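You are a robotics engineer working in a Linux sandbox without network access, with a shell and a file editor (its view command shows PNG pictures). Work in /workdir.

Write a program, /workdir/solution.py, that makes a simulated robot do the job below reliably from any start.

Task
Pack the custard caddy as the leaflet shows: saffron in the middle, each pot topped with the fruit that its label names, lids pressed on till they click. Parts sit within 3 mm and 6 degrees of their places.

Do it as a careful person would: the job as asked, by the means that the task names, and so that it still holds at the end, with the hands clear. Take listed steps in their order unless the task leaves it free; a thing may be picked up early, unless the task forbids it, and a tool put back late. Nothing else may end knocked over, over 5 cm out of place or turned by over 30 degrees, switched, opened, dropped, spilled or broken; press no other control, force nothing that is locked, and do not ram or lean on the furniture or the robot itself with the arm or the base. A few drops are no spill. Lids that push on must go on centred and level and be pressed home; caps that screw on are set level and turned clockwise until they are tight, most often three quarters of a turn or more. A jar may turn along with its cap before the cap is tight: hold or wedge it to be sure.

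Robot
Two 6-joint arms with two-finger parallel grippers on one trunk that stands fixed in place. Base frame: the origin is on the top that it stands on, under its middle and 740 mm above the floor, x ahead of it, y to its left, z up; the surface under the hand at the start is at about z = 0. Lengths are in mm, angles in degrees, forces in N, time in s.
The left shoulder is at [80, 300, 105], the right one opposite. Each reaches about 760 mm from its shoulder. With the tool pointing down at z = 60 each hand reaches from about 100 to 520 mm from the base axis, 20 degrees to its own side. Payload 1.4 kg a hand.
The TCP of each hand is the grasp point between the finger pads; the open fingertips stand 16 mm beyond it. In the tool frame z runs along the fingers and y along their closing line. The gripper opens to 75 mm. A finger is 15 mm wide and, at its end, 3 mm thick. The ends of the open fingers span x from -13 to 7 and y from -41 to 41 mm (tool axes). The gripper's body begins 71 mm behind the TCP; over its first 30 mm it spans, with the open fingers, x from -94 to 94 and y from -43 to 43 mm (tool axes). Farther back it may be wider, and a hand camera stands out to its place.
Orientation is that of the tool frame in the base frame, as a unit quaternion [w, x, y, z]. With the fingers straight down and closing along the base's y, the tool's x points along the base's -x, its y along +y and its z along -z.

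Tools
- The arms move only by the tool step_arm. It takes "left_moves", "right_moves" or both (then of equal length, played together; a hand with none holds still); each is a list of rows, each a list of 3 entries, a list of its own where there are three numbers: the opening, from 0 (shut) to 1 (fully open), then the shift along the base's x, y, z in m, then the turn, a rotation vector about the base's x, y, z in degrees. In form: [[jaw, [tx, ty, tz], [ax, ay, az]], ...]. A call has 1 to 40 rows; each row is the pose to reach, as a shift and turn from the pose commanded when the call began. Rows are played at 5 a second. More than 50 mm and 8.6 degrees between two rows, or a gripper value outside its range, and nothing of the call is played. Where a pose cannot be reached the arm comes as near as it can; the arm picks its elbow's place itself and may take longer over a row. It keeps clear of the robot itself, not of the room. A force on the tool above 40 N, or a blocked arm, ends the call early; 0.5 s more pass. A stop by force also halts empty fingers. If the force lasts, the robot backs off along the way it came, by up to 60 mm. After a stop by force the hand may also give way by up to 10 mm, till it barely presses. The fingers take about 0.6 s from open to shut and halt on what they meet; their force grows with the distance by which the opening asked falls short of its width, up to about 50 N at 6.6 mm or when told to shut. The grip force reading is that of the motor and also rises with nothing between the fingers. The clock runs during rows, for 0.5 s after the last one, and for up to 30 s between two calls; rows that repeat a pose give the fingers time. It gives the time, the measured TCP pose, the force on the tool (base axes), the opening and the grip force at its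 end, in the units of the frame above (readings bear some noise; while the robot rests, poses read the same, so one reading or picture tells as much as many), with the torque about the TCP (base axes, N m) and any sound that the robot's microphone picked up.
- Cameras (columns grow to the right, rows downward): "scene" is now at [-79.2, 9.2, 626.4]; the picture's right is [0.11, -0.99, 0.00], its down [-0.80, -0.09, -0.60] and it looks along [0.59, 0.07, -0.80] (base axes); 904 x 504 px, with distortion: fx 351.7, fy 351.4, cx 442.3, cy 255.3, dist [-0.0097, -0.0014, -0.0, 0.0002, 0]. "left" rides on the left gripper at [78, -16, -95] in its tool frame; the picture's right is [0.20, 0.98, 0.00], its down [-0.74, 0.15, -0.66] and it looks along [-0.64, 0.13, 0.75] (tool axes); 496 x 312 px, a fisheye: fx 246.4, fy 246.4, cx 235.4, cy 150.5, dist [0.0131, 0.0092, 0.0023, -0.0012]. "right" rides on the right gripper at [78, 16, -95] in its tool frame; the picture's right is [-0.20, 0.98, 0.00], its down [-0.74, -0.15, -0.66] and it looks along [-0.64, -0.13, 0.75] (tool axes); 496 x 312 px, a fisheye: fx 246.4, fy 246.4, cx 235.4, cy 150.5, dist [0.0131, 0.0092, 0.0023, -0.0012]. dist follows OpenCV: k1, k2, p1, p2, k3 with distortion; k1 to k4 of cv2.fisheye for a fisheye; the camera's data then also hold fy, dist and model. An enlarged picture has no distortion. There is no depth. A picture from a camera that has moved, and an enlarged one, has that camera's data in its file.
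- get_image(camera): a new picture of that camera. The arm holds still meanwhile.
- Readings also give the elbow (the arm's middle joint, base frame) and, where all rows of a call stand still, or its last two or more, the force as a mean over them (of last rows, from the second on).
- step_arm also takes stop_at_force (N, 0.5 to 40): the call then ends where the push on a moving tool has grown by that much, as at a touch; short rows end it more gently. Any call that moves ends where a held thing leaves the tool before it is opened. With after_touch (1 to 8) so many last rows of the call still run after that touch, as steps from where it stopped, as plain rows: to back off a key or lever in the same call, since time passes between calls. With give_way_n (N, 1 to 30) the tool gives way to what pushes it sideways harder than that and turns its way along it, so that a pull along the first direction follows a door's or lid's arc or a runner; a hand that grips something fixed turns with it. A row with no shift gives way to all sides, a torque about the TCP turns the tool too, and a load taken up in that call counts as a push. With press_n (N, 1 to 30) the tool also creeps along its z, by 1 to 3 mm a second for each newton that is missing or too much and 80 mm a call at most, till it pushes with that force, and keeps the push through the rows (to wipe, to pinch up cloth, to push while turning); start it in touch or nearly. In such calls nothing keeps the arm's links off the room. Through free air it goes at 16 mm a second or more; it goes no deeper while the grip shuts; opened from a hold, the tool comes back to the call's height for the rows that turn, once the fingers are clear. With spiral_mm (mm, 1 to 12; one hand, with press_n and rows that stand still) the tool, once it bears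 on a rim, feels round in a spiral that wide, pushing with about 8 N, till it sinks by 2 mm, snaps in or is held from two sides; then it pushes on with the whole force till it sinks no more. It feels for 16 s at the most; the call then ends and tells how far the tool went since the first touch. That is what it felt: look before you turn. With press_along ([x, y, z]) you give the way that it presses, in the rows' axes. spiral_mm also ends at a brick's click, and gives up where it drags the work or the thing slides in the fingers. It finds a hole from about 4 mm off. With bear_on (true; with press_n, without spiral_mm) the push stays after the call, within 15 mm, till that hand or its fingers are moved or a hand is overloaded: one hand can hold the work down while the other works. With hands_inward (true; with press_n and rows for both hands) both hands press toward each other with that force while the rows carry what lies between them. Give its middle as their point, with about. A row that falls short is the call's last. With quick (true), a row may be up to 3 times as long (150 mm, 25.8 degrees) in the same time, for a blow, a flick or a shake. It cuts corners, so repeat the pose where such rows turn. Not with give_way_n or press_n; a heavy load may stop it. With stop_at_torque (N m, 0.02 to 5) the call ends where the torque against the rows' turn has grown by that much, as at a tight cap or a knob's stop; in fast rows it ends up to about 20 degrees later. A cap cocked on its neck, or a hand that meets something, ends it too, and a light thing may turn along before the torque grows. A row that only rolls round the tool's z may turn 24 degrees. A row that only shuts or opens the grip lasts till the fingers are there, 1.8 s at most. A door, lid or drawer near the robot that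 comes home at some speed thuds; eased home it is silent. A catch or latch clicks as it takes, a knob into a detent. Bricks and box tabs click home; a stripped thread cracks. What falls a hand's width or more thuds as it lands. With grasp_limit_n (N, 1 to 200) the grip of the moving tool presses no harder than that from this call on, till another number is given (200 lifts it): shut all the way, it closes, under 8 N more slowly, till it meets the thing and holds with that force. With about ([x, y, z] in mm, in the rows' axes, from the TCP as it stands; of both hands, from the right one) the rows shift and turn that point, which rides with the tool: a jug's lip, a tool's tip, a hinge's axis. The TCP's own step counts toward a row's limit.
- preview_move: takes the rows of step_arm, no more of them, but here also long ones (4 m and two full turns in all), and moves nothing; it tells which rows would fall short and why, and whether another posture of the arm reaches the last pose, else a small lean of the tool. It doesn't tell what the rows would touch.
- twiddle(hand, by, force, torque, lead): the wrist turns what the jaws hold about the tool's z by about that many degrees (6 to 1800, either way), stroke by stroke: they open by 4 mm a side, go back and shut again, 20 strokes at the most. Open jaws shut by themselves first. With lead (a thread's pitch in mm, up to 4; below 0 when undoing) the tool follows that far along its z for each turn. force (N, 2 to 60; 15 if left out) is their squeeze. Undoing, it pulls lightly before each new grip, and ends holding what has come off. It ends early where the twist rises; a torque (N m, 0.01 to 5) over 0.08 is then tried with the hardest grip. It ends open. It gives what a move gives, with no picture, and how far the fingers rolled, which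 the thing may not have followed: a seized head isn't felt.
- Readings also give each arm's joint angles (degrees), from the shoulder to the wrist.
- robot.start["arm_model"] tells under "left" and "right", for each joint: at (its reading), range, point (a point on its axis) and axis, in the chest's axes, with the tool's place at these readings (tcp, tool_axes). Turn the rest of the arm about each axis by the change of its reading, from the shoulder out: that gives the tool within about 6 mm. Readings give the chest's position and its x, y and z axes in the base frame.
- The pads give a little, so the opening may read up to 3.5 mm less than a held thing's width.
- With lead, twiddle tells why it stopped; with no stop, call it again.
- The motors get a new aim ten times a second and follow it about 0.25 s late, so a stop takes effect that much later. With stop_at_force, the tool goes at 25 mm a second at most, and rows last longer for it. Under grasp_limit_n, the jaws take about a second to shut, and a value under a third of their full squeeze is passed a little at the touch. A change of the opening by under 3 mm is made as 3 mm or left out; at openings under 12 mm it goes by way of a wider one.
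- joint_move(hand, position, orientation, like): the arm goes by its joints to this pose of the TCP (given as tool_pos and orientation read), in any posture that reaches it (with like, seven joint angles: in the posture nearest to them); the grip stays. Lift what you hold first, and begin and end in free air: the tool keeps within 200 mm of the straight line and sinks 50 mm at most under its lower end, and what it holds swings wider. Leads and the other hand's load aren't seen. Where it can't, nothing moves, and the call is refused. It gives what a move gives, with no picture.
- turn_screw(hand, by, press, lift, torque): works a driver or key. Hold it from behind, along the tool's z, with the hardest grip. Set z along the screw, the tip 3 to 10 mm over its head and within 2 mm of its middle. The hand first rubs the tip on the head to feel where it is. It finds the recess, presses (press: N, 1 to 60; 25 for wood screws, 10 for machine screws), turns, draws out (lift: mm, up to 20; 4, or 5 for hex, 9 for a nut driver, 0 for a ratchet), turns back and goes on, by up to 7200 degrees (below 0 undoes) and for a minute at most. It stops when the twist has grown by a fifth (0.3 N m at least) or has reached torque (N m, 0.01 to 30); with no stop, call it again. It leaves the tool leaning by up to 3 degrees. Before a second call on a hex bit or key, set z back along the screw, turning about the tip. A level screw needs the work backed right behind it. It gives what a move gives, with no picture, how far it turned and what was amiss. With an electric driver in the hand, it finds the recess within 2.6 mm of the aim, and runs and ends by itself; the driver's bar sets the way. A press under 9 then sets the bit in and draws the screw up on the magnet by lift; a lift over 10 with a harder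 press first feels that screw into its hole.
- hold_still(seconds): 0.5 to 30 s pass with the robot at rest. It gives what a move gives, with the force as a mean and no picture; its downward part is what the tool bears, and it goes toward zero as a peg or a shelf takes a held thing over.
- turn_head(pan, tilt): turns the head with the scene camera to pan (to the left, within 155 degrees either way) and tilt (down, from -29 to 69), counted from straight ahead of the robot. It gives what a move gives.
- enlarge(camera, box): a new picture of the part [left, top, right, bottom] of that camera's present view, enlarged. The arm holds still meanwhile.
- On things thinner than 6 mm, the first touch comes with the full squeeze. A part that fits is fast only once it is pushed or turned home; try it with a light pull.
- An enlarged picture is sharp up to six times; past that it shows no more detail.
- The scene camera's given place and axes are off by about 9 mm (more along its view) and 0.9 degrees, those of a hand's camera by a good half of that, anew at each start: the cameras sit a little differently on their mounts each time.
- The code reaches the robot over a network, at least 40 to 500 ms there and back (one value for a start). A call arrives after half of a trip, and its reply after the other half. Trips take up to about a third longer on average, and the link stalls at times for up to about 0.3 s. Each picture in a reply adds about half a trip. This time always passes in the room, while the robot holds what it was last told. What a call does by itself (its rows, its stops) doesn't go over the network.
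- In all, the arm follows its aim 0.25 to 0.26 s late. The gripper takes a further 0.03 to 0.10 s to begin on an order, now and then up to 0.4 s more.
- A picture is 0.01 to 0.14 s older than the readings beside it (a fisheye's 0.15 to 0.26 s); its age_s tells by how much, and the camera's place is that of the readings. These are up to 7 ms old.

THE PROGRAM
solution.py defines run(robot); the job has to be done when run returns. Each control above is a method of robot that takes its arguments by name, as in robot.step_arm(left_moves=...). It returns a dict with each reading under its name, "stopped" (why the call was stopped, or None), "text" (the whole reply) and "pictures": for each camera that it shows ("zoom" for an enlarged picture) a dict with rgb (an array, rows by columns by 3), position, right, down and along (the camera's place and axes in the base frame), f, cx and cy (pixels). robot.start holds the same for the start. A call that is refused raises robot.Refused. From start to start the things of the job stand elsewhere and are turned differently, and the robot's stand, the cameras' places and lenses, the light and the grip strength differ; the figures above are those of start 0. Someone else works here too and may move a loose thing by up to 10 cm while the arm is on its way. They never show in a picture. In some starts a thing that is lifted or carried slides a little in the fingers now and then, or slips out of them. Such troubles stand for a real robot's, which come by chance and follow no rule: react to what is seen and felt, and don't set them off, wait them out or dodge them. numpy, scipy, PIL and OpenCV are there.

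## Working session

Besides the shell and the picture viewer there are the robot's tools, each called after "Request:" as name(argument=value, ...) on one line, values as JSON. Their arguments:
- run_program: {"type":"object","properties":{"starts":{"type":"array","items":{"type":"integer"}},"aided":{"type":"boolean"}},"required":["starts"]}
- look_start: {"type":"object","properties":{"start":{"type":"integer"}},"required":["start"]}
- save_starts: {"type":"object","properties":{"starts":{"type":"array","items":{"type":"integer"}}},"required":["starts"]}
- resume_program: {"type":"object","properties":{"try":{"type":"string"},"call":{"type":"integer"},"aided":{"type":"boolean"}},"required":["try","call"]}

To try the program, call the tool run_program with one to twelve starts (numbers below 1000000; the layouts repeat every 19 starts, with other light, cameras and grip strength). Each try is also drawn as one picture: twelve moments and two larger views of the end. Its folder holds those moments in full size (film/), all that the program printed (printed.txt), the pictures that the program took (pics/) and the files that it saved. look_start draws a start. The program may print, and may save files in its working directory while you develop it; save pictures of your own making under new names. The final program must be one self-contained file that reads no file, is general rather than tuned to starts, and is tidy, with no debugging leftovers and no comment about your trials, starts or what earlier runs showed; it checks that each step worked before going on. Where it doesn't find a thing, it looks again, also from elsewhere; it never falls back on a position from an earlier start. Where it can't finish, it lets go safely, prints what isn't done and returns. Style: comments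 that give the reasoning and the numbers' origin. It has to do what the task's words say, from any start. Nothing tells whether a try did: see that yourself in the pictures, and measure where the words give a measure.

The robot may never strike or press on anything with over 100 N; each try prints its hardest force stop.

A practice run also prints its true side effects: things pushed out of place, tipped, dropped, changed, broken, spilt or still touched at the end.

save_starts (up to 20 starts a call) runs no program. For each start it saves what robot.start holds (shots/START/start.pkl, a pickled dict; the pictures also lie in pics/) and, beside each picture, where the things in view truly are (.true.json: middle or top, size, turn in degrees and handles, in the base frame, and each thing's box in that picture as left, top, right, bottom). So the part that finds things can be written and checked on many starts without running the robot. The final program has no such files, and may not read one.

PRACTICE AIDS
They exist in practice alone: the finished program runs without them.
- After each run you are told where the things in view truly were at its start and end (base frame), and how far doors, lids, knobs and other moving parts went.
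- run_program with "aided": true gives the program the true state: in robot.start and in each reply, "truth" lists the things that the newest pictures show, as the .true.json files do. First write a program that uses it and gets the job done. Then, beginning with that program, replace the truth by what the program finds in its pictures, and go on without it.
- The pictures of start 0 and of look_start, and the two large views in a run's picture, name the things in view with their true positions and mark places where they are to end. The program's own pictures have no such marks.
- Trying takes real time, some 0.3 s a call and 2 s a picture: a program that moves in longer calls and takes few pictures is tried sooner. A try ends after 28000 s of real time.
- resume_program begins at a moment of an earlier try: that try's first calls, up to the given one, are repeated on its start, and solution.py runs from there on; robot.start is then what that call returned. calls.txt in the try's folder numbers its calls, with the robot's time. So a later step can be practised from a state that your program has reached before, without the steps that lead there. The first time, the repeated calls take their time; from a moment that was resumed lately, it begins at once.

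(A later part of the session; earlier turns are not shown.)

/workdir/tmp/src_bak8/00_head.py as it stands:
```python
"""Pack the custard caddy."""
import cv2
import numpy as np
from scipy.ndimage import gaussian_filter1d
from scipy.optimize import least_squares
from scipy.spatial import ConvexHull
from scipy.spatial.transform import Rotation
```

```bash
cd /workdir && sed -n 288,356p src/90_job.py; cat dev/drops.py; cat dev/trace.py
```

```text
    # --- taking a part ---

    def plan(self, thing, well):
        """The first hold that can be made to work, keeping off places where the fingers were stopped if it can."""
        part = thing.shape
        for bumps in [self.bumps] + [[]] * bool(self.bumps):
            for hold in HOLDS[part]:
                for any_spin in (False, True) if part in TURNED_AS_DRAWN else (True,):
                    goal = Goal(self.seat(part, well), any_spin, True)
                    move = plan(self.arms, thing, hold, goal, self.around(thing) + bumps)
                    if move.cost < np.inf:
                        return move
        return move

    def approach(self, thing, well, move):
        """Looks at a thing from the planned side and thinks again, until the plan stands."""
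        for _ in range(3):
            arm = move.arm
            arm.jaw = move.hold.opening
            tools = np.array([backed(thing.pose @ move.grip, d) for d in np.linspace(LOOK_FAR, LOOK_NEAR, 5)])
            room = clearance(tools, hand_points(arm.jaw, arm.model.mount), self.around(thing))
            room = np.minimum(room, own_room(arm.model, tools, hand_points(arm.jaw, arm.model.mount)))
            self.travel(arm, next(iter(tools[(arm.model.slack(tools) > 0) & (room > 5)]), tools[-1]))
            self.inspect(arm, thing, True)
            move = self.plan(thing, well)
            if move.cost == np.inf or (
                    move.arm is arm and norm(step_between(arm.tool, thing.pose @ move.grip)[3:]) < 30 * DEG):
                break
        return move

    def grip(self, arm, thing, hold):
        """Shuts the fingers, which pushes the part to the middle between them."""
        arm.set_jaw(hold.shut, grasp_limit_n=hold.force)
        log("gripped", arm, thing)
        if not -7 < arm.opening - hold.width < 4:
            arm.set_jaw(hold.width + hold.play)
            raise Trouble("the fingers missed the %s" % thing.shape.name)
        grasp = inv(arm.tool) @ thing.pose
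        arm.load = Load(thing, hold, shifted(grasp, -Y * place_of(grasp, hold.height * UP)[1]), arm.opening)

    def take(self, thing, move):
        arm, hold, part = move.arm, move.hold, thing.shape
        planned = inv(pose(p=thing.middle)) @ thing.pose @ move.grip

        def tool():
            # A round fruit's heading is only roughly seen, so the hand keeps to the planned one.
            return shifted(planned, thing.middle) if part.rolls else thing.pose @ move.grip

        def look():
            self.inspect(arm, thing, False)

        arm.jaw = hold.opening
        self.travel(arm, backed(tool(), LOOK_NEAR))
        if self.over_caddy(thing):
            self.follow_caddy(arm)
        look()
        # Aim with the fingertips just short of the part, so that the last stretch is a short one.
        overlap = FINGERTIP - place_of(inv(move.grip), part.hull.cloud)[:, 2].min()
        if not (arm.settle(backed(tool(), min(overlap + 4, LOOK_NEAR)), 1.5 if hold is HOLDS[part][0] else 1.0)
                and arm.glide(tool()) and not (arm.strained and arm.miss(tool()) > 4)
                and self.home_in(arm, look, tool, 1.8)):
            self.bumps += [Thing(Bump, arm.tool @ pose(p=(0, side * (arm.opening / 2 + 2), FINGERTIP))) for side in (-1, 1)]
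            # Drawn together, fingers that were pushed against something come free without carrying it off.
            arm.set_jaw(hold.width + 3, grasp_limit_n=6)
            raise Trouble("something is in the fingers' way at the %s" % part.name)
        log("before grip", arm, tool(), thing)
        self.grip(arm, thing, hold)
        self.check(arm, arm.rise(LIFT))
        self.check_grasp(arm)

import os as _os
_seed=int(_os.getcwd().split('start')[-1].split('_')[0]);_rng=np.random.default_rng(_seed)
_DROP=sorted([int(_rng.integers(0,5)),int(_rng.integers(1,5)),int(_rng.integers(5,9)),int(_rng.integers(5,9)),int(_rng.integers(9,13)),int(_rng.integers(9,13))])
_go=Job.go
def _go2(self,arm,joints):
    if arm.load and _DROP and len(self.packed)>=_DROP[0]:
        held=arm.load.thing;points=np.vstack([hand_points(max(arm.jaw,arm.opening),arm.model.mount),place_of(arm.load.grasp,held.shape.solid.cloud)])
        path=way_between(arm.model,arm.q,joints,points,self.around(held))
        mids=place_of(inv(self.caddy.pose)@arm.model.tool_at(path)@arm.load.grasp,held.shape.solid.middle)
        over=Caddy.solid.beside(mids)
        if over[-1]<1 and over[0]>1:
            d=(np.r_[0,norm(np.diff(mids[:,:2],axis=0))]+1e-3)*np.where(over<25,2.5,1);k=_rng.choice(len(d),p=d/d.sum());_DROP.pop(0)
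            arm.follow(path[:k+1],CARRY_PACE);arm.set_jaw(arm.opening+12);log('DROP',held.shape.name,mids[k].round());arm.opening=0
            self.check(arm,True)
    _go(self,arm,joints)
Job.go=_go2

import traceback as _tb
np.set_printoptions(suppress=True,linewidth=200,precision=1)
_L=[];_F=open('trace.txt','w');_S={}
_NM={'pot':'custard pot','lid':'dome lid','tin':'saffron tin','banana':'banana slice','grape':'seedless grape','strawberry':'ripe strawberry','apple':'apple piece','lemon':'lemon wedge'}
def _st(A,B):
    s=step_between(A,B);return '%s %s'%(s[:3].round(1),(s[3:]/DEG).round(1))
def _snap(tag,v,shape,T):
    im=np.clip(v.rgb[...,::-1]*min(2.5,130/max(v.rgb.mean(),1)),0,255).astype(np.uint8).copy()
    rows=shape.edges(place_of(inv(T),v.eye));W=place_of(T,rows[:,:3]);P=v.project(W)
    for p,o in zip(P,v.shows(W)):
        if abs(p).max()<5000: cv2.circle(im,(int(p[0]*8),int(p[1]*8)),10,(0,255,0) if o else (255,0,0),-1,cv2.LINE_AA,3)
    cv2.imwrite('dbg_%04d_%s.jpg'%(_S['R'].n,tag),im)
def _pack(v): return dict(n=v.n,camera=v.camera,f=v.f,centre=v.centre,hidden=np.packbits(v.hidden),white=v.white,screens=[(x.shape.name,x.pose) for x in v.screens])
def _truths(shape):
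    R=_S['R'];j=_S['job'];tr=R.truth or [];c=[x for x in tr if x['name']=='custard caddy'] or _S.get('c');_S['c']=c
    if not c: return []
    M=j.caddy.pose@inv(standing(*c[0]['centre'][:2],0,c[0]['yaw']*DEG)@pose(p=(0,2.5,0)))
    L=[(place_of(M,x['centre']),x['tilt']) for x in tr if x['name']==_NM[shape.name]]
    return [(p,t) for p,t in L if min([norm(y.middle-p) for y in j.packed.values() if y.shape is shape]+[99])>9]
def _true(shape,T):
    m=place_of(T,shape.solid.middle);L=_truths(shape)
    if not L: return ' TRUE none'
    p,t=min(L,key=lambda x:norm(x[0]-m));return ' TRUE off %s t%d'%((m-p).round(),t)
def _scene(th):
    j=_S['job'];return dict(supports=[(x.shape.name,x.pose) for x in j.boards+[j.caddy]+list(j.packed.values())],truths=_truths(th.shape))
_vi=View.__init__
def _vi2(self,picture,camera): _vi(self,picture,camera);self.n=picture.get('n')
View.__init__=_vi2
def log(tag,*a):
    R=_S['R'];t=''
    if tag=='plan' or tag=='TROUBLE': _save()
    if tag in('caddy','inspect','in hand','placed'):
        v,shape,f,T=a[:4];m=pose(p=shape.solid.middle)
        t='%s sc %.2f sh %.2f d %s tilt %.0f'%(shape.name,f.score,f.shown,_st(T@m,f.pose@m),tilt_of(f.pose)/DEG);_snap(tag.replace(' ','')+'_'+shape.name,v,a[4] if len(a)>4 else shape,f.pose)
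        if tag in('in hand','placed'): t+=' '+_S['slid']
        _L.append((tag,R.n,shape.name,dict(camera=v.camera,f=v.f,centre=v.centre,hidden=np.packbits(v.hidden),guess=T,pose=f.pose,score=f.score)))
        if tag=='placed' and R.truth:
            c=[x for x in R.truth if x['name']=='custard caddy'];k=[x for x in R.truth if x['name']==_NM[shape.name]]
            if k:
                x=min(k,key=lambda x:norm(np.array(x['centre'])-(f.pose@m)[:3,3]));t+=' TRUE tilt %s z %s'%(x['tilt'],x['foot_top_z'])
                if c: t+=' local %s'%place_of(inv(standing(*c[0]['centre'][:2],0,c[0]['yaw']*DEG)@pose(p=(0,2.5,0))),x['centre'])+' yaw %.0f'%((x['yaw']-c[0]['yaw']+180)%360-180)+' seen %s yaw %.0f'%(place_of(inv(_S['job'].caddy.pose),(f.pose@m)[:3,3]),yaw_of(inv(_S['job'].caddy.pose)@f.pose)/DEG)
    elif tag=='survey': _S['known']=list(a[0].loose);t=' '.join('%s%s'%(x.shape.name[:3],x.middle.round().astype(int).tolist()) for x in [a[0].caddy]+a[0].loose).replace(', ',',')
    elif tag=='search':
        v=a[1];t=' '.join('%s%s'%(x.shape.name[:3],x.middle.round().astype(int).tolist()) for x in a[0].loose if x not in _S.get('known',[])).replace(', ',',')
    elif tag=='fallen':
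        v,th,f,place=a;t='%s %s t%.0f %.2f %.2f %.2f'%(th.shape.name,th.middle.round(),tilt_of(f.pose)/DEG,f.score,f.shown,likeness(v,th.shape,f.pose))+_true(th.shape,f.pose)
        _L.append((tag,R.n,th.shape.name,dict(views=[_pack(v)],pose=f.pose,place=place,**_scene(th))))
    elif tag=='pinpoint':
        vs,th,val,T=a;t='%s %s t%.0f -> t%.0f value %.2f'%(th.shape.name,th.middle.round(),tilt_of(th.pose)/DEG,tilt_of(T)/DEG,val)+_true(th.shape,T);_snap('pin_'+th.shape.name,vs[1],th.shape,T)
        _L.append((tag,R.n,th.shape.name,dict(views=[_pack(v) for v in vs],guess=th.pose,pose=T,value=val,**_scene(th))))
    elif tag=='calibrated': t='%s fingers %.2f resid %s'%(a[0].side,a[1].score,np.array([norm(step_between(c,a[0].model.tool_at(q)@a[0].model.mount)[:3]) for q,c in a[2]]).round(1))
    elif tag=='opened':
        if a[0]>-1.2: return
        t='%.1f'%a[0]
    elif tag=='slid':
        _S['slid']='(%.2f %.2f)'%a;return
    elif tag=='way':
        if a[0]>4: return
        t='%.1f ends %.1f'%a
    elif tag=='plan': t='%s %s cost %.1f %s final %s lean %.0f at %s'%(a[0].name,a[1],a[2].cost,a[2].arm.side,(a[2].goal.final,a[2].goal.any_spin,HOLDS[a[0]].index(a[2].hold)),180-tilt_of(a[2].grip)/DEG,a[3].middle.round())
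    elif tag in('before grip','above','down'):
        r=a[0].reply;t='%s F %s w %.1f %s %s'%(_st(a[1],a[0].tool),r[a[0].side+'_force'],a[0].opening,a[2] if tag!='before grip' else '',r['stopped'] or '')
        t+=' '+' '.join(l for l in r['text'].splitlines() if 'sound' in l.lower() or 'click' in l.lower() or 'hear' in l.lower() or 'reach' in l.lower())
    elif tag=='slip': t='%s at %s: %s'%(a[1].thing.shape.name,a[1].thing.middle.round(),a[0].reply['stopped'])
    elif tag=='gripped': t='w %.1f f %.1f'%(a[0].opening,a[0].reply[a[0].side+'_finger_force'])
    else: t=' '.join(str(x) for x in a)
    print(R.n,tag,t,file=_F,flush=True)
_SH={x.name:x for x in (POT,LID,TIN,BANANA,GRAPE,STRAWBERRY,APPLE,LEMON,Board,Leaflet,Post,Plate,Caddy)}
def _save():
    j=_S['job'];f=lambda L:[(t.shape.name,t.pose) for t in L]
    if j.caddy is not None: _pk.dump(dict(start=_S['R'].start,caddy=j.caddy.pose,fixed=f(j.fixed),loose=f(j.loose),packed=[(p.name,w,t.pose) for (p,w),t in j.packed.items()],head=j.head.camera,arms=[(a.model.errors,a.lead,a.jaw,a.calibrated) for a in j.arms]),open('state_%04d.pkl'%_S['R'].n,'wb'))
def _load(R,fn,n):
    d=_pk.load(open(fn,'rb'));now=R.start;R.start=d['start'];j=Job(R);f=lambda L:[Thing(_SH[n],T) for n,T in L];R.n=n
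    j.caddy=Thing(Caddy,d['caddy']);j.fixed=f(d['fixed']);j.loose=f(d['loose']);j.packed={(_SH[p],w):Thing(_SH[p],T) for p,w,T in d['packed']}
    j.head=Head.__new__(Head);j.head.lens=Lens(R,'scene');j.head.camera=d['head'];j.head.calibrated=True
    r=R.hold_still(seconds=0.5)
    for a,(e,lead,jaw,c) in zip(j.arms,d['arms']):
        a.model=ArmModel(a.side,a.model.given_mount,e);a.lead,a.jaw,a.calibrated=lead,jaw,c;a.note(r)
    return j
_RESUME=None
def _experiment(job):
    try: job.pack_all();job.clear_hands()
    except Trouble as t: log('TROUBLE',t);job.work()
def run(robot):
    R=_S['R']=Rec(robot);t0=_tm.time();c0=_tm.process_time();job=_S['job']=_load(R,*_RESUME) if _RESUME else Job(R)
    try: _experiment(job) if _RESUME else (job.work(),job.report())
    except (Exception,KeyboardInterrupt): print(_tb.format_exc()[-300:]);print(_tb.format_exc(),file=_F)
    finally:
        R.dump(L=_L,models={a.side:(a.model.given_mount,a.model.errors) for a in job.arms});print('calls',R.n,'real %.0f cpu %.0f'%(_tm.time()-t0,_tm.process_time()-c0));_F.flush()
```

```bash
cd /workdir && cat src/00_head.py src/10_geometry.py src/30_edges.py src/35_solids.py
```

```text
"""Pack the custard caddy."""
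from functools import cached_property

import cv2
import numpy as np
from scipy.ndimage import gaussian_filter1d
from scipy.optimize import least_squares
from scipy.spatial import ConvexHull
from scipy.spatial.transform import Rotation


# ---------------------------------------------------------------------------
# Geometry. Lengths are in mm and angles in radians; a pose is a 4 x 4 matrix.
# Most helpers also take stacks of poses.
# ---------------------------------------------------------------------------

DEG = np.pi / 180
X, Y, UP = np.eye(3)


class Trouble(Exception):
    """A step didn't work; the message says which."""


def norm(v):
    return np.linalg.norm(v, axis=-1)


def unit(v):
    return v / (norm(v)[..., None] + 1e-12)


def rot(turn):
    turn = np.asarray(turn, float)
    return Rotation.from_rotvec(turn.reshape(-1, 3)).as_matrix().reshape(turn.shape + (3,))


def rot_about(axis, angle):
    return rot(np.asarray(angle, float)[..., None] * axis)


def turn_of(R):
    return Rotation.from_matrix(R.reshape(-1, 3, 3)).as_rotvec().reshape(R.shape[:-1])


def pose(R=np.eye(3), p=(0, 0, 0)):
    R, p = np.asarray(R, float), np.asarray(p, float)
    T = np.zeros(np.broadcast_shapes(R.shape[:-2], p.shape[:-1]) + (4, 4))
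    T[..., :3, :3], T[..., :3, 3], T[..., 3, 3] = R, p, 1
    return T


def inv(T):
    R = np.swapaxes(T[..., :3, :3], -1, -2)
    return pose(R, -(R @ T[..., :3, 3:])[..., 0])


def place_of(T, points):
    """Points (n x 3, or one) of frame T in the frame that T is given in."""
    points = np.asarray(points, float)
    if points.ndim == 1:
        return T[..., :3, :3] @ points + T[..., :3, 3]
    return points @ np.swapaxes(T[..., :3, :3], -1, -2) + T[..., None, :3, 3]


def shifted(T, shift):
    return pose(T[..., :3, :3], T[..., :3, 3] + shift)


def moved(T, step):
    """T shifted by step[:3] and turned about its own origin by step[3:], in outer axes."""
    return pose(rot(step[..., 3:]) @ T[..., :3, :3], T[..., :3, 3] + step[..., :3])


def step_between(A, B):
    """The step that moves A onto B."""
    turn = turn_of(B[..., :3, :3] @ np.swapaxes(A[..., :3, :3], -1, -2))
    return np.concatenate([B[..., :3, 3] - A[..., :3, 3], turn], -1)


def standing(x, y, z, yaw=0.0):
    return pose(rot_about(UP, yaw), np.stack(np.broadcast_arrays(x, y, z), -1))


def tilt_of(T):
    return np.arccos(np.clip(T[..., 2, 2], -1, 1))


def yaw_of(T):
    return np.arctan2(T[..., 1, 0], T[..., 0, 0])


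def least_turn(a, b):
    """The smallest rotation that takes direction a to direction b."""
    axis = np.cross(a, b)
    if norm(axis) < 1e-9 and a @ b < 0:
        return rot(np.pi * unit(np.cross(a, X if abs(a[0]) < 0.9 else Y)))
    return rot(unit(axis) * np.arctan2(norm(axis), a @ b))


def tool_axes(heading, lean):
    """Fingers down and closing level, their tips swung by `lean` toward `heading`."""
    return rot_about(UP, heading) @ rot_about(Y, -np.asarray(lean)) @ np.diag([-1.0, 1.0, -1.0])


def grid(*axes):
    """All combinations of the given values, one flat array for each axis."""
    return [a.ravel() for a in np.meshgrid(*axes, indexing="ij")]


# ---------------------------------------------------------------------------
# Fitting shapes to pictures. A shape lists samples of the edges that it shows
# to an eye, one a row: the point, the direction along the edge, a direction
# across it, and the change of colour expected on crossing that way. A colour
# is three logarithms: of the brightness, of red over green and of green over
# blue. Differences of these don't depend on the light or the colour cast.
# ---------------------------------------------------------------------------

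POINT, ALONG, ACROSS, CHANGE = slice(0, 3), slice(3, 6), slice(6, 9), slice(9, 12)


def brighter(size):
    return [size, 0, 0]


def any_change(size):
    """An edge of about this contrast, which may go either way."""
    return [size, np.nan, np.nan]


def edge_rows(points, along, across, change):
    return np.hstack([np.broadcast_to(np.asarray(a, float), points.shape)
                      for a in (points, along, across, change)])


def line(a, b, across, count, change):
    a, b = np.asarray(a, float), np.asarray(b, float)
    share = (np.arange(count)[:, None] + 1) / (count + 1)
    return edge_rows(a + share * (b - a), unit(b - a), across, change)


def rectangle(x0, x1, y0, y1, z, spacing, change):
    nx, ny = max(2, round((x1 - x0) / spacing)), max(2, round((y1 - y0) / spacing))
    return np.vstack([line((x0, y0, z), (x1, y0, z), -Y, nx, change),
                      line((x0, y1, z), (x1, y1, z), Y, nx, change),
                      line((x0, y0, z), (x0, y1, z), -X, ny, change),
                      line((x1, y0, z), (x1, y1, z), X, ny, change)])


def arc(radius, z, change, eye=X, span=(0, 180), count=48, centre=(0, 0)):
    """The part of a level circle that lies `span` degrees either way from the eye's side."""
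    angle = (np.arange(count) + 0.5) * 360 / count - 180
    angle = angle[(abs(angle) >= span[0]) & (abs(angle) <= span[1])] * DEG
    angle = angle + np.arctan2(eye[1], eye[0])
    out = np.stack([np.cos(angle), np.sin(angle), 0 * angle], 1)
    return edge_rows(radius * out + [centre[0], centre[1], z], np.cross(UP, out), out, change)


class Convex:
    """The hull of some points, its faces coloured by `paint(centres, normals)`.

    Colours count against the white of the table and the boards. The edges that show
    are the outline, and the creases between faces of unlike colour.
    """

    def __init__(self, cloud, paint, count):
        hull = ConvexHull(cloud)
        self.cloud, self.count, self.planes = cloud[hull.vertices], count, hull.equations
        a, b, c = cloud[hull.simplices.T]
        self.centres, areas = (a + b + c) / 3, np.cumsum(norm(np.cross(b - a, c - a)))
        self.fair_sample = np.searchsorted(areas, (np.arange(100) + 0.5) * areas[-1] / 100)
        self.colours = np.broadcast_to(paint(self.centres, self.planes[:, :3]), self.centres.shape)
        face, corner = np.nonzero(hull.neighbors > np.arange(len(self.planes))[:, None])
        self.faces = np.stack([face, hull.neighbors[face, corner]], 1)
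        self.starts = cloud[hull.simplices[face, (corner + 1) % 3]]
        self.spans = cloud[hull.simplices[face, (corner + 2) % 3]] - self.starts
        self.crease = norm(np.diff(self.colours[self.faces], axis=1)[:, 0]) > 0.15

    def edges(self, eye):
        facing = (self.planes @ np.r_[eye, 1] > 0)[self.faces]
        shown = np.flatnonzero((facing[:, 0] != facing[:, 1]) | (facing[:, 0] & self.crease))
        ends = np.cumsum(norm(np.cross(self.spans[shown], unit(self.starts[shown] - eye))))
        at = (np.arange(self.count) + 0.5) * ends[-1] / self.count
        pick = np.searchsorted(ends, at)
        k = shown[pick]
        share = (ends[pick] - at) / np.diff(ends, prepend=0)[pick]
        points = self.starts[k] + share[:, None] * self.spans[k]
        near, far = np.where(facing[k, :1], self.faces[k], self.faces[k, ::-1]).T
        across = unit(np.cross(self.spans[k], points - eye))
        across *= np.sign(np.sum(across * (points - self.centres[near]), 1))[:, None]
        change = facing[k].all(1)[:, None] * self.colours[far] - self.colours[near]
        return edge_rows(points, unit(np.cross(across, points - eye)), across, change)


class View:
    """An enlarged picture (these have no distortion) and the pose of its camera.

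    It is `plain` while the things of interest are seen against the white table. Pixels marked
    in `hidden` show nothing of interest, and the things listed in `screens` hide what is behind them.
    """

    def __init__(self, picture, camera):
        self.rgb = np.asarray(picture["rgb"])
        self.f, self.centre = picture["f"], np.array([picture["cx"], picture["cy"]])
        self.size = np.array(self.rgb.shape[1::-1])
        self.camera, self.plain, self.screens = camera, True, []
        self.hidden = np.zeros(self.rgb.shape[:2], np.uint8)
        self._colours = {}

    @property
    def eye(self):
        return self.camera[:3, 3]

    @property
    def projection(self):
        """The matrix that takes a direction from the eye to its pixel."""
        return np.array([[self.f, 0, self.centre[0]], [0, self.f, self.centre[1]], [0, 0, 1]]) @ self.camera[:3, :3].T

    def colours(self, blur):
        """The smoothed picture's colours; 8 is added to quieten the grain in the dark."""
        if blur not in self._colours:
            rgb = cv2.GaussianBlur(self.rgb.astype(np.float32), (0, 0), blur) + 8
            log = np.log(rgb)
            self._colours[blur] = np.dstack([np.log(cv2.cvtColor(rgb, cv2.COLOR_RGB2GRAY)), log[..., :2] - log[..., 1:]])
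        return self._colours[blur]

    @cached_property
    def white(self):
        """The table's colour, for the table fills most of a wide picture."""
        return np.median(self.colours(1.5)[::5, ::5][self.hidden[::5, ::5] == 0], 0)

    @cached_property
    def against_table(self):
        return self.colours(1.5) - self.white

    def depth(self, points):
        return (points - self.eye) @ self.camera[:3, 2]

    def project(self, points):
        local = (points - self.eye) @ self.camera[:3, :3]
        return self.centre + self.f * local[..., :2] / np.maximum(local[..., 2:], 1.0)

    def ray(self, pixel):
        flat = (np.asarray(pixel, float) - self.centre) / self.f
        return unit(flat @ self.camera[:3, :2].T + self.camera[:3, 2])

    def point_at_height(self, pixel, z):
        ray = self.ray(pixel)
        return self.eye + ray * (z - self.eye[2]) / np.minimum(ray[..., 2:], -1e-3)

    def shows(self, points):
        pixels = self.project(points)
        at = np.clip(np.rint(pixels), 0, self.size - 1).astype(int)
        shown = np.all((pixels > 2) & (pixels < self.size - 3), -1) & (self.hidden[at[..., 1], at[..., 0]] == 0)
        steps = np.array([2, 7, 15, 27, 44, 66])[:, None, None]
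        for thing in self.screens:
            near = shown & (norm(points - thing.middle) < norm(thing.shape.solid.half) + steps.max())
            if near.any():
                shown[near] = thing.distance(points[near] + steps * unit(self.eye - points[near])).min(0) > 0
        return shown

    def paint(self, mask, points, margin=0.0):
        """Fills the silhouette of convex points, widened by `margin` mm, in a mask."""
        points = points[self.depth(points) > 15]
        if len(points) >= 3:
            hull = cv2.convexHull(np.clip(self.project(points), -9000, 9000).astype(np.int32))
            cv2.fillConvexPoly(mask, hull, 1)
            width = round(2 * margin * self.f / self.depth(points).mean())
            if width > 1:
                cv2.polylines(mask, [hull], True, 1, min(width, 200))
        return mask

    def hide(self, points, margin=0.0):
        self.paint(self.hidden, points, margin)


class Crossings:
    """For one shape in one view: how much of an edge there is along each sample's normal."""

    def __init__(self, shape, T, view, basis, reach):
        rows = shape.edges(place_of(inv(T), view.eye))
        self.expected = len(rows)
        rows = rows[view.shows(place_of(T, rows[:, POINT]))]
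        self.view, self.points = view, rows[:, POINT]
        points = place_of(T, self.points)
        self.pixels = view.project(points)
        along = unit(view.project(points + 0.05 * rows[:, ALONG] @ T[:3, :3].T) - self.pixels)
        across = view.project(points + 0.05 * rows[:, ACROSS] @ T[:3, :3].T) - self.pixels
        self.normal = along @ np.array([[0.0, 1], [-1, 0]])
        self.normal *= np.sign(np.sum(self.normal * across, 1))[:, None]
        self.slopes = self.slopes_at(T, basis)
        # Sample no finer than the shape's own detail, so that big soft edges look sharp.
        self.pixels_per_mm = view.f / max(view.depth(T[:3, 3]), 40.0)
        self.pitch = float(np.clip(np.round(2 * shape.detail * self.pixels_per_mm) / 2, 1, 4))
        wanted = reach * self.pixels_per_mm if reach else 2.5 * norm(self.slopes).max(initial=0)
        self.half = int(np.clip(wanted / self.pitch, 3, 90))
        self.strength = self.measure(along, rows[:, CHANGE]) if len(rows) else np.zeros((0, 2 * self.half + 1))

    def offsets_at(self, T):
        moved_to = self.view.project(place_of(T, self.points))
        return np.sum((moved_to - self.pixels) * self.normal, -1)

    def slopes_at(self, T, basis):
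        return ((self.offsets_at(moved(T, 1e-3 * basis.T)) - self.offsets_at(T)) / 1e-3).T

    def measure(self, along, change):
        steps = np.arange(-self.half - 3, self.half + 4)[:, None] * self.pitch
        colours = 0.0
        for side in (-1.5, 0.0, 1.5):
            at = self.pixels[:, None] + steps * self.normal[:, None] + side * self.pitch * along[:, None]
            colours = colours + cv2.remap(self.view.colours(0.7 * self.pitch), at.astype(np.float32), None,
                                          cv2.INTER_LINEAR, borderMode=cv2.BORDER_REPLICATE) / 3
        # Brightness is sharp: half of a change falls within one sample either side. The cameras
        # smear hue, so that is compared three samples either side.
        light, hue = colours[:, 4:-2, 0] - colours[:, 2:-4, 0], colours[:, 6:, 1:] - colours[:, :-6, 1:]
        wanted_light, wanted_hue = change[:, :1], np.nan_to_num(change[:, 1:])
        by_light = light / (0.5 * wanted_light + 1e-6)
        by_light = np.where(np.isnan(change[:, 1:2]), abs(by_light), np.maximum(by_light, 0))
        # Where the hue changes it decides, for a shadow can reverse the brightness; that only sharpens.
        like = np.einsum("nsc,nc->ns", hue, unit(wanted_hue))
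        unlike = np.sqrt(np.maximum(norm(hue) ** 2 - like ** 2, 0))
        by_hue = np.clip((like - 0.5 * unlike) / (0.6 * norm(wanted_hue)[:, None] + 1e-6), 0, 1.5)
        if not self.view.plain:
            by_hue = np.minimum(norm(hue) / 0.25 + abs(light) / 0.15, 1.5)
        by_hue *= 0.8 + 0.5 * np.sqrt(abs(light) / (0.5 * abs(wanted_light) + 0.1))
        return np.where(norm(wanted_hue)[:, None] > 0.2, by_hue, by_light)

    def nearest(self, width):
        """The best edge within about `width` samples of each sample: its offset and strength."""
        s, k = self.strength, np.arange(len(self.strength))
        peak = (s[:, 1:-1] >= s[:, :-2]) & (s[:, 1:-1] > s[:, 2:])
        near = np.exp(-0.5 * (np.arange(1 - self.half, self.half) / width) ** 2)
        j = np.argmax(np.tanh(s[:, 1:-1]) * peak * near, 1) + 1
        left, top, right = s[k, j - 1], s[k, j], s[k, j + 1]
        fine = np.clip(0.5 * (left - right) / np.minimum(left - 2 * top + right, -1e-9), -0.5, 0.5)
        return j - self.half + fine, top * peak[k, j - 1]


class Fit:
    """A fitted pose, the share of the edges in view that were found, and the share in view.

    `weight` times a step from the pose gives that step in standard deviations.
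    """

    def __init__(self, T, score=0.0, shown=0.0, weight=np.zeros((6, 6))):
        self.pose, self.score, self.shown, self.weight = T, score, shown, weight

    def is_real(self, view):
        """A true fit finds a third of a part's edges by their hues, or half by any change; a false one far fewer."""
        return self.score > (0.25 if view.plain else 0.38)


def freedom(shift, turn=0.0, axes=np.eye(3), lever=(0, 0, 0)):
    """Columns: the steps of one standard deviation that a fit may make.

    Shifts (mm) and turns (degrees) count along `axes`; the turns are about the point that
    lies at `lever` from the shape's origin.
    """
    shifts = (axes * np.broadcast_to(shift, 3)).T
    turns = (axes * np.broadcast_to(turn, 3) * DEG).T
    steps = np.vstack([np.hstack([shifts, 0 * shifts]),
                       np.hstack([np.cross(lever, turns), turns])])
    return steps[norm(steps) > 0].T


def search(shape, T, view, basis, rng):
    """Random search, coarse to fine, for the step that lays most samples on edges."""
    c = Crossings(shape, T, view, basis, None)
    count, samples = basis.shape[1], np.arange(len(c.strength))
    mean, spread = np.zeros(count), np.eye(count)
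    for share in (0.12, 0.08, 0.05, 0.03, 0.02):
        trials = mean + rng.standard_normal((700, count)) @ spread.T
        trials[0] = mean
        blur = max(0.8, share * c.half / 2.5)
        strength = gaussian_filter1d(np.tanh(c.strength ** 2), blur, axis=1) * max(1.0, blur)
        strength[:, [0, -1]] = 0
        at = np.clip(np.rint(trials @ c.slopes.T / c.pitch).astype(int) + c.half, 0, 2 * c.half)
        found = strength[samples, at].sum(1) / (len(samples) + 1)
        best = trials[np.argsort(0.004 * np.sum(trials ** 2, 1) - found)[:24]]
        mean = best[:5].mean(0)
        spread = np.linalg.cholesky((best - mean).T @ (best - mean) / 20 + 1e-4 * np.eye(count))
    return moved(T, basis @ mean)


def refine(shape, T, view, basis, prior):
    """Gauss-Newton on the nearest edges, in ever narrower windows, held gently to `prior`."""
    unbasis = np.linalg.pinv(basis)
    for width in (4.0, 2.5, 1.5, 1.0, 1.0):
        c = Crossings(shape, T, view, basis, 3 * width * shape.detail)
        offset, strength = c.nearest(width)
        slopes, trust = c.slopes / c.pitch, np.tanh(strength ** 2)
        drift, z = unbasis @ step_between(prior, T), np.zeros(basis.shape[1])
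        for _ in range(4):
            # Neighbouring samples err alike, so each is given an error of a whole sample.
            weights = trust / (1 + ((offset - slopes @ z) / (0.5 * width)) ** 2)
            z = np.linalg.solve(slopes.T @ (weights[:, None] * slopes) + np.eye(len(z)),
                                slopes.T @ (weights * offset) - drift)
        T = moved(T, basis @ z)
    hits = trust * np.exp(-0.5 * (offset - slopes @ z) ** 2)
    values, vectors = np.linalg.eigh(slopes.T @ (weights[:, None] * slopes))
    return Fit(T, hits.sum() / max(len(hits), 12), len(hits) / c.expected,
               (vectors * np.sqrt(np.maximum(values, 0))).T @ unbasis)


def fit(shape, guesses, view, leeway, tries=1, doubt=None):
    """The best Fit of a shape in a view, from one or more guesses at its pose.

    `leeway` is a freedom, or a function that gives the freedom for a guess. A shape that is
    larger than its model looks nearer; `doubt` is that share, which is taken out again.
    """
    rng, best = np.random.default_rng(0), None
    for guess in np.reshape(guesses, (-1, 4, 4)):
        nearer = np.r_[(doubt or shape.doubt) * (view.eye - guess[:3, 3]), 0, 0, 0]
        basis = np.column_stack([leeway(guess) if callable(leeway) else leeway, nearer])
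        for _ in range(tries):
            T = guess
            for share in (1.0, 0.4):
                T = search(shape, T, view, share * basis, rng)
            result = refine(shape, T, view, basis, guess)
            result.pose = moved(result.pose, -nearer * (np.linalg.pinv(basis)[-1] @ step_between(guess, result.pose)))
            if best is None or result.score * result.shown > best.score * best.shown:
                best = result
    return best


# ---------------------------------------------------------------------------
# Solids, for keeping clear of things and for knowing what hides what.
# ---------------------------------------------------------------------------

def ring(radius, z, count=24):
    angle = np.arange(count) * 2 * np.pi / count
    return np.stack([radius * np.cos(angle), radius * np.sin(angle), z + 0 * angle], 1)


def turned(*profile, count=48):
    """Points on a body of revolution, from (radius, z) pairs."""
    return np.vstack([ring(radius, z, count) for radius, z in profile])


def block(low, high, spacing):
    """Points all over the surface of a box."""
    axes = [np.linspace(a, b, 1 + int(np.ceil((b - a) / spacing))) for a, b in zip(low, high)]
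    points = np.stack(grid(*axes), 1)
    return points[np.any((points == low) | (points == high), 1)]


class Prism:
    """An upright box, or with `rounded` a cylinder, between two corners, less its `hollows`."""

    def __init__(self, low, high, rounded=False, hollows=()):
        low, high = np.array(low, float), np.array(high, float)
        self.middle, self.half, self.hollows = (low + high) / 2, (high - low) / 2, hollows
        self.radius = self.half[:2].min() if rounded else 0.0
        self.core = self.half[:2] - self.radius
        corners = np.stack(grid([-1, 1], [-1, 1], [-1, 1]), 1) * np.r_[self.core, self.half[2]]
        self.cloud = np.unique((self.middle + corners[:, None] + ring(self.radius, 0, 16)).reshape(-1, 3), axis=0)

    def beside(self, points):
        """Signed distance from its outline as seen from above."""
        flat = abs(points[..., :2] - self.middle[:2]) - self.core
        return norm(np.maximum(flat, 0)) + np.minimum(flat.max(-1), 0) - self.radius

    def distance(self, points):
        """Signed distance from the surface, negative inside."""
        side, end = self.beside(points), abs(points[..., 2] - self.middle[2]) - self.half[2]
        distance = np.hypot(np.maximum(side, 0), np.maximum(end, 0)) + np.minimum(np.maximum(side, end), 0)
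        for hollow in self.hollows:
            distance = np.maximum(distance, -hollow.distance(points))
        return distance

    def top(self, points):
        """The height at which it bears things at these places; within 2 mm of an edge they slip off."""
        height = np.where(self.beside(points) < -2, self.middle[2] + self.half[2], -np.inf)
        for hollow in self.hollows:
            height = np.where(hollow.beside(points) < 2, hollow.middle[2] - hollow.half[2], height)
        return height


def bore(radius, floor, x=0, y=0):
    return Prism((x - radius, y - radius, floor), (x + radius, y + radius, 500), rounded=True)


# A finger's sections as measured in the hand's pictures: z, back x, front x, thickness.
FINGER = np.array([[16.5, -7, 6, 3], [3, -18, 6.5, 5], [-12, -31, 7, 7.5], [-35, -52, 8, 17], [-60, -70, 11, 28]])
# The gripper's body lies behind the fingers; the wrist's motors follow it up to 270 mm from the TCP.
BODY = np.vstack([block((-94, -45, -180), (12, 45, -71), 28), block((-84, -40, -270), (-4, 40, -215), 45)])
CAMERA_CASE = block((-15, -15, -28), (15, 15, 4), 16)


def finger_points(opening):
    points = []
    for z in (16.5, 13, 9.5, 6, 1, -5, -12, -23, -35, -48, -60):
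        back, front, thickness = (np.interp(-z, -FINGER[:, 0], column) for column in FINGER[:, 1:].T)
        x, y, side = grid(np.linspace(back, front, 2 + int((front - back) / 12)), [0, thickness], [-1, 1])
        points.append(np.stack([x, side * (opening / 2 + y), z + 0 * x], 1))
    return np.vstack(points)


def hand_points(opening, mount):
    return np.vstack([finger_points(opening), BODY, place_of(mount, CAMERA_CASE)])
```

```bash
cd /workdir && cat src/40_shapes.py src/60_room.py
```

```text
# ---------------------------------------------------------------------------
# The shapes. Sizes and colour changes were measured in enlarged pictures from
# several sides. `detail` (mm) is the step at which a shape's edges are sampled.
# ---------------------------------------------------------------------------

CADDY_TOP, WELL_FLOOR = 28.7, 11.2
WELL_DEPTH = CADDY_TOP - WELL_FLOOR
# Heights in a pot: the custard, the shoulder on which the lid comes to sit, and the rim.
CUSTARD_TOP, SHOULDER, RIM = 43.8, 45.3, 53.0
# Each label's well (mm from the middle well) and its ink's colour against the wood.
WELLS = {"apple": (-50, 50), "banana": (50, 50), "strawberry": (-50, -50), "grape": (50, -50)}
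INKS = {"apple": (-0.38, -0.35, 0.25), "banana": (0.09, 0.0, 0.55),
        "strawberry": (-0.59, 0.5, -0.1), "grape": (-0.65, 0.2, -0.4)}


class Caddy:
    """Origin: on the table under the middle well; the labels read along x."""

    name, detail, doubt = "caddy", 0.5, 0.0
    solid = Prism((-100, -105, 0), (100, 100, CADDY_TOP),
                  hollows=[bore(18.55, WELL_FLOOR)] + [bore(28.55, WELL_FLOOR, *xy) for xy in WELLS.values()])

    def __init__(self, filled=()):
        rows = [rectangle(-100, 100, -105, 100, CADDY_TOP, 12, any_change(0.2))]
        if "tin" not in filled:
            rows.append(arc(18.55, 26.8, brighter(0.25), count=20))
        for name, (x, y) in WELLS.items():
            ink, middle = np.array(INKS[name]), 61 * np.sign(x)
            rows.append(rectangle(middle - 30.85, middle + 30.85, y - 50.85, y - 34.15, 29.2, 6, -ink))
            # The yellow ring differs from the wood in hue alone, which the cameras smear.
            if name != "banana":
                rows.append(arc(33.4, 29, brighter(-0.7 * ink[0]), count=28, centre=(x, y)))
                rows.append(arc(31.2, 29, brighter(0.7 * ink[0]), count=28, centre=(x, y)))
            if name not in filled:
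                rows.append(arc(28.55, 26.8, brighter(0.25), count=28, centre=(x, y)))
        self.rows = np.vstack(rows)

    def edges(self, eye):
        return self.rows


class Fingers:
    """The dark outline of the fingers as their own camera sees it; origin: the TCP."""

    detail, doubt = 0.2, 0.0
    # x, y beyond half the opening, z
    INNER = np.array([[-45.3, 1.8, -30], [-6.7, -0.1, 14.6], [5, 0.3, 16.4]])
    OUTER = np.array([[6.2, 2.9, 14], [6.15, 4.9, 3], [6.35, 7.5, -12], [7.1, 16.6, -35]])
    CORNERS = np.array([[-7, 0, 16], [6, 0, 16.5], [6, 3, 16], [-7, 3, 15], [6.4, 7.5, -12],
                        [8, 0, -12], [-30, 0, -12], [-30, 7.5, -12], [-70, 2, -60], [11, 2, -60],
                        [11, 30, -60], [-70, 30, -60]])

    def __init__(self, opening):
        rows, self.solids = [], []
        for side in (-1, 1):
            def placed(points):
                return (points + Y * opening / 2) * [1, side, 1]
            for nodes, counts, across in ((self.INNER, (16, 10), -side), (self.OUTER, (8, 6, 8), side)):
                nodes = placed(nodes)
                rows += [line(a, b, across * Y, n, brighter(0.5))
                         for a, b, n in zip(nodes, nodes[1:], counts)]
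            self.solids += [placed(self.CORNERS[:8]), placed(self.CORNERS[4:])]
        self.rows = np.vstack(rows)

    def edges(self, eye):
        return self.rows


class Board:
    name, solid = "board", Prism((-130, -120, 0), (130, 120, 10))


class Leaflet:
    """Origin: the middle of its foot, z running up the card, which leans back."""

    name, lean, solid = "leaflet", 17 * DEG, Prism((0, -215, 0), (12, 215, 300))


class Post:
    """The column that carries the head, with room for the wrist's links that follow the hand."""

    name, solid = "post", Prism((-200, -110, 0), (25, 110, 700))


class Plate:
    """What an arm is bolted on, with the margin that the robot itself keeps from it."""

    name, solid = "plate", Prism((-70, -125, 0), (75, 125, 56))


class Bump:
    """Whatever a fingertip has run into. Origin: that tip, z along the finger."""

    name, solid = "bump", Prism((-4, -2, -2), (4, 2, 4))


class Part:
    """A loose thing. Origin: the middle of its underside when it sits as in the caddy.

    `rests` are the attitudes in which it can lie on a flat top. A part that `spins` looks the
    same at any turn about its z. One that `rolls` is too round to show a tilt; it is taken as it lies.
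    """

    def __init__(self, name, hull, rests, spins=False, rolls=False, detail=0.25, doubt=0.008, hollows=()):
        self.name, self.hull, self.spins, self.rolls = name, hull, spins, rolls
        self.detail, self.doubt = detail, doubt
        self.rests = np.concatenate([np.reshape(R, (-1, 3, 3)) for R in rests])
        self.solid = Prism(hull.cloud.min(0), hull.cloud.max(0), spins or rolls, hollows)

    def edges(self, eye):
        return self.hull.edges(eye)

    def leeway(self, T, shift, turn, axes=np.eye(3)):
        """The freedom for fitting it near this pose, less the turns that don't show.

        A round part's heading shows only faintly, so it is never known as well as another's.
        """
        own = np.diag([0, 0, 2] if self.rolls else [1, 1, not self.spins])
        turns = T[:3, :3] @ own @ T[:3, :3].T @ (axes * turn) * DEG
        directions, sizes, _ = np.linalg.svd(turns)
        return np.hstack([freedom(shift, 0, axes),
                          freedom(0, np.round(sizes / DEG, 3), directions, T[:3, :3] @ self.solid.middle)])

    def lying_leeway(self, T, shift, turn, height=2.0):
        """The same for a part at rest, which is level unless it is taken to lean on something."""
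        slant = np.arccos(np.clip(self.rests[:, 2] @ T[2, :3], -1, 1)).min()
        tilt = turn if slant > 5 * DEG else 1.0
        return self.leeway(T, (shift, shift, height), (tilt, tilt, turn))


class Tin(Part):
    """A gold ring shines on the near side of its cap."""

    def edges(self, eye):
        return np.vstack([self.hull.edges(eye)]
                         + [arc(radius, 38.6, any_change(0.3), eye, (0, 85), 36) for radius in (16.3, 17.2)])


class Pot(Part):
    """From afar the clear wall hardly shows beside the custard; from near its foot and sides do, too."""

    CUSTARD = Convex(turned((26.6, 4), (26.6, 42.5)), lambda c, n: (-0.1, 0.1, 0.55), 48)

    def edges(self, eye):
        if norm(eye) > 450:
            return np.vstack([self.CUSTARD.edges(eye), arc(26.7, 42.4, brighter(-0.12), eye, (0, 70), 40),
                              arc(24.6, 52.9, brighter(-0.15), eye, (0, 75), 40),
                              arc(25.4, 52.9, any_change(0.25), eye, (95, 180), 40),
                              arc(28.1, SHOULDER, any_change(0.2), eye, (0, 80), 30)])
        faint = any_change(0.15)
        sides = rot_about(UP, np.array([-1, 1]) * np.arccos(28.1 / max(norm(eye[:2]), 28.2))) @ unit(eye * [1, 1, 0])
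        return np.vstack([self.CUSTARD.edges(eye), arc(28, 1, faint, eye, (0, 70), 40),
                          arc(26.7, 42.3, faint, eye, (0, 70), 30), arc(28.1, SHOULDER, faint, eye, (0, 100), 30),
                          arc(23.7, RIM, faint, eye, (0, 70), 30), arc(25.3, RIM, faint, eye, (80, 180), 40)]
                         + [line(28.1 * side, 28.1 * side + SHOULDER * UP, side, 7, faint) for side in sides])


class Lid(Part):
    """A clear dome on a frosted skirt.

    From afar the skirt's top shows as a bright ring. From near all its edges show, but the
    hand's shadow may darken any of its faces.
    """

    def edges(self, eye):
        if norm(eye) > 450:
            skirt = [arc(26.6, 8.1, brighter(0.25), count=56), arc(29.55, 8.1, brighter(-0.17), count=40)]
        else:
            faint = any_change(0.15)
            skirt = [arc(26.6, 8.1, faint), arc(29.55, 8.1, faint),
                     arc(26.6, 0, faint, eye, (115, 180)), arc(29.55, 0, any_change(0.25), eye, (0, 70))]
        return np.vstack([self.hull.edges(eye), *skirt])


class Squeezed:
    """A soft part as it looks when pressed to a share of its width along an axis of its own."""

    def __init__(self, part, axis, share):
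        self.part, self.detail, self.doubt = part, part.detail, 0.02
        self.strain = np.eye(3) + (share - 1) * np.outer(axis, axis)

    def edges(self, eye):
        middle = self.part.solid.middle
        rows = self.part.edges(middle + np.linalg.solve(self.strain, eye - middle))
        return edge_rows(middle + (rows[:, POINT] - middle) @ self.strain, rows[:, ALONG] @ self.strain,
                         rows[:, ACROSS], rows[:, CHANGE])


def yaws(count, R=np.eye(3), span=360):
    return rot_about(UP, np.arange(count) * span * DEG / count) @ R


def wedge(radius, angle, half_length, long_radius, skin, flesh):
    """A piece of an ellipsoid with cut ends. It lies on a cut face, its skin toward +y."""
    x, swing = grid(np.linspace(-half_length, half_length, 13), np.linspace(0, angle, 9))
    r = radius * np.sqrt(1 - (x / long_radius) ** 2)
    cloud = np.vstack([np.stack([x, r * np.cos(swing), r * np.sin(swing)], 1), [-half_length * X, half_length * X]])
    cuts = np.array([X, -X, -UP, [0, -np.sin(angle), np.cos(angle)]])
    return Convex(cloud - Y * radius / 2,
                  lambda c, n: np.where((n @ cuts.T).max(1, keepdims=True) > 0.999, flesh, skin), 80)


def berry():
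    """The strawberry's radius is a cubic in the direction. Its tip points along +y, away from the green leaves."""
    x, y, z = BALL.T
    radius = (15.29 + 0.93 * x - 1.32 * y + 0.2 * z + 0.73 * x * y - x * z - 0.32 * y * z - 2.11 * x * y * z
              + x * x * (0.2 - 0.57 * x - 0.43 * y + 0.59 * z) + y * y * (-0.19 - 3.9 * x + 2.38 * y + 2.89 * z))
    cloud = np.maximum(BALL * radius[:, None] + (0.5, -0.7, 14), (-99, -99, 0))
    return Convex(cloud, lambda c, n: (-1.3, 0.95, 0.0), 70)


def leafiness(view, T):
    """A third of how much greener than chance the picture is where the strawberry's leaves would show.

    Its outline is a rounded triangle; only the leaves tell which corner is the tip.
    """
    def colours(points):
        pixels = view.project(place_of(T, points))
        return cv2.remap(view.colours(2), pixels[None].astype(np.float32), None, cv2.INTER_LINEAR)[0]
    leaves = np.vstack([ring(2, 0, 6), ring(4.5, 0, 12)]) @ ON_SIDE.T + (3.1, -14.8, 15.5)
    light, red, _ = (colours(leaves) - np.median(colours(9 * BALL + 14 * UP), 0)).T
    facing = -unit(place_of(inv(T), view.eye))[1]
    return (np.mean((red < -0.5) & (light < 0.6)) - 0.3) * np.clip(facing + 0.25, 0, 0.3)


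BALL = turned(*[(np.sin(a), np.cos(a)) for a in np.linspace(0.01, np.pi - 0.01, 15)], count=28)
UPRIGHT, ON_SIDE, UPSIDE_DOWN = rot_about(X, np.array([0, 90, 180]) * DEG)
POT = Pot("pot", Convex(turned((28.1, 0), (28.1, SHOULDER), (25.4, RIM)), lambda c, n: (-0.1, 0.16, 0.7), 40),
          [UPRIGHT, yaws(12, ON_SIDE), UPSIDE_DOWN], spins=True, hollows=[bore(23.6, CUSTARD_TOP)])
LID = Lid("lid", Convex(turned((29.55, 0), (29.44, 25), (26.8, 33), (23.5, 39), (20.6, 42.1)),
                        lambda c, n: any_change(-0.2), 40),
          [UPRIGHT, yaws(12, ON_SIDE), yaws(12, rot_about(X, 112 * DEG)), UPSIDE_DOWN], spins=True)
TIN = Tin("tin", Convex(turned((17.4, 0), (18.05, 29.6), (18.03, 38.4)), lambda c, n: np.where(
    c[:, 2:] > 29.6, (-1.0, 0.9, 0.14), (-0.45, 0.3, 1.1)), 90),
    [UPRIGHT, yaws(12, ON_SIDE), UPSIDE_DOWN], spins=True)
BANANA = Part("banana", Convex(turned((13.05, 0), (14.55, 1.9), (14.55, 14.4), (13.05, 16.3)), lambda c, n: np.where(
    abs(n[:, 2:]) > 0.99, (0.15, 0.06, 0.32), (-0.1, 0.09, 0.42)), 70),
    [UPRIGHT, yaws(6, ON_SIDE, 180)], spins=True)
GRAPE = Part("grape", Convex(BALL * (12.1, 11, 11.1) + 10.9 * UP, lambda c, n: (-1.1, 0.5, -0.12), 50),
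             [yaws(4, span=180)], rolls=True, doubt=0.012)
STRAWBERRY = Part("strawberry", berry(), [yaws(18)], rolls=True, detail=0.4, doubt=0.015)
APPLE = Part("apple", wedge(24.2, 64 * DEG, 18, 25.15, (-0.7, 0.7, 0.36), (-0.1, 0.06, 0.3)), [yaws(12)])
LEMON = Part("lemon", wedge(24, 58 * DEG, 25, 31, (-0.3, 0.1, 1.2), (-0.35, 0.0, 0.5)), [yaws(12)])


def seat_in_caddy(part, well):
    x, y = WELLS.get(well, (0, 0))
    z = {TIN: 0, POT: 0, LID: SHOULDER}.get(part, CUSTARD_TOP)
    return standing(x, y, WELL_FLOOR + z)


# ---------------------------------------------------------------------------
# What is known to stand on the table, and ways through it.
# ---------------------------------------------------------------------------

TRAVEL_MARGIN = 16.0


class Thing:
    def __init__(self, shape, T):
        self.shape, self.pose = shape, T

    @property
    def middle(self):
        return place_of(self.pose, self.shape.solid.middle)

    @property
    def cloud(self):
        return place_of(self.pose, self.shape.solid.cloud)

    def own(self, points):
        return (points - self.pose[:3, 3]) @ self.pose[:3, :3]

    def distance(self, points):
        return self.shape.solid.distance(self.own(points))


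ROBOT_PARTS = [Thing(Post, pose())] + [Thing(Plate, pose(p=foot)) for foot in FOOT.values()]


def clearance(tools, points, things):
    """For each tool pose, the least distance of its points from the table and the things."""
    world = place_of(tools, points)
    least = world[..., 2].min(-1)
    for thing in things:
        # Only points within 40 mm of a thing's bounds are worth measuring; more is ample anyway.
        cloud = thing.cloud
        near = np.all((world > cloud.min(0) - 40) & (world < cloud.max(0) + 40), -1)
        distance = np.full(near.shape, 40.0)
        distance[near] = thing.distance(world[near])
        least = np.minimum(least, distance.min(-1))
    return least


def own_room(model, tools, points):
    """How far the hand's points stay from its upper arm, whose axis the robot keeps 50 mm from."""
    link = model.foot @ link_poses(model.joints_for(tools))[1]
    local = place_of(inv(link) @ tools, points) - JOINT_AT[1]
    local[..., 2] -= np.clip(local[..., 2], 0, UPPER_ARM)
    return norm(local).min(-1) - 50


def way_between(model, start, goal, points, things):
    """The most direct path of joint readings that keeps a margin; None if all would hit something.

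    Detours rise at both ends. They may also swing outward, for the hand to turn near its own
    shoulder, or inward, to pass the leaflet.
    """
    def margin_of(tools):
        return min(clearance(tools, points, things).min(), own_room(model, tools, points).min() + 12)

    ends = model.tool_at(np.array([start, goal]))
    at_ends, heights = margin_of(ends), ends[:, 2, 3]
    outward = unit((ends[:, :3, 3] - model.foot[:3, 3]) * [1, 1, 0])
    detours = sorted(zip(*grid([0, 40, -40, 80, -80, -130], [0, 15, 30, 50, 75, 110, 150])),
                     key=lambda detour: 1.5 * abs(detour[0]) + detour[1])
    best, best_margin = None, min(at_ends, 0) - 8
    for detour in [None] + detours:
        stations = [start, goal]
        if detour:
            raised = shifted(ends, UP * (heights.max() + detour[1] - heights)[:, None])
            between = np.array([raised[0], *shifted(raised, detour[0] * outward), raised[1]]) if detour[0] else raised
            stations[1:1] = np.clip(model.joints_for(between), JOINT_LOW, JOINT_HIGH)
        path = np.vstack([np.linspace(a, b, 2 + int(abs(b - a).max() / (2 * DEG)))[1:]
                          for a, b in zip(stations, stations[1:])])
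        margin = margin_of(model.tool_at(path))
        if margin > best_margin + 0.5:
            best, best_margin = path, margin
        if margin >= min(TRAVEL_MARGIN, at_ends - 1):
            break
    log("way", best_margin, at_ends)
    return best


def outlooks(model, point, distances, things, room, upward=0.0):
    """Tool poses with `room` around the hand, from which its camera sees a point.

    The point lies straight ahead, or `upward` by that angle in the picture, away from the fingers.
    """
    azimuth = np.arctan2(*(point - model.foot[:3, 3])[1::-1])
    heading, lean, roll, distance = grid(np.arange(-90, 91, 22.5) * DEG + azimuth, np.arange(-30, 41, 14) * DEG,
                                         np.array([-24, 0, 24]) * DEG, distances)
    tools = pose(tool_axes(heading, lean) @ rot_about(X, roll))
    sights = tools @ model.mount @ pose(rot_about(X, upward))
    tools[:, :3, 3] = point - distance[:, None] * sights[:, :3, 2] - sights[:, :3, 3]
    tools, points = tools[model.slack(tools) > 2 * DEG], hand_points(FULL_OPENING, model.mount)
    return tools[(own_room(model, tools, points) > 10) & (clearance(tools, points, things) > room)]
```

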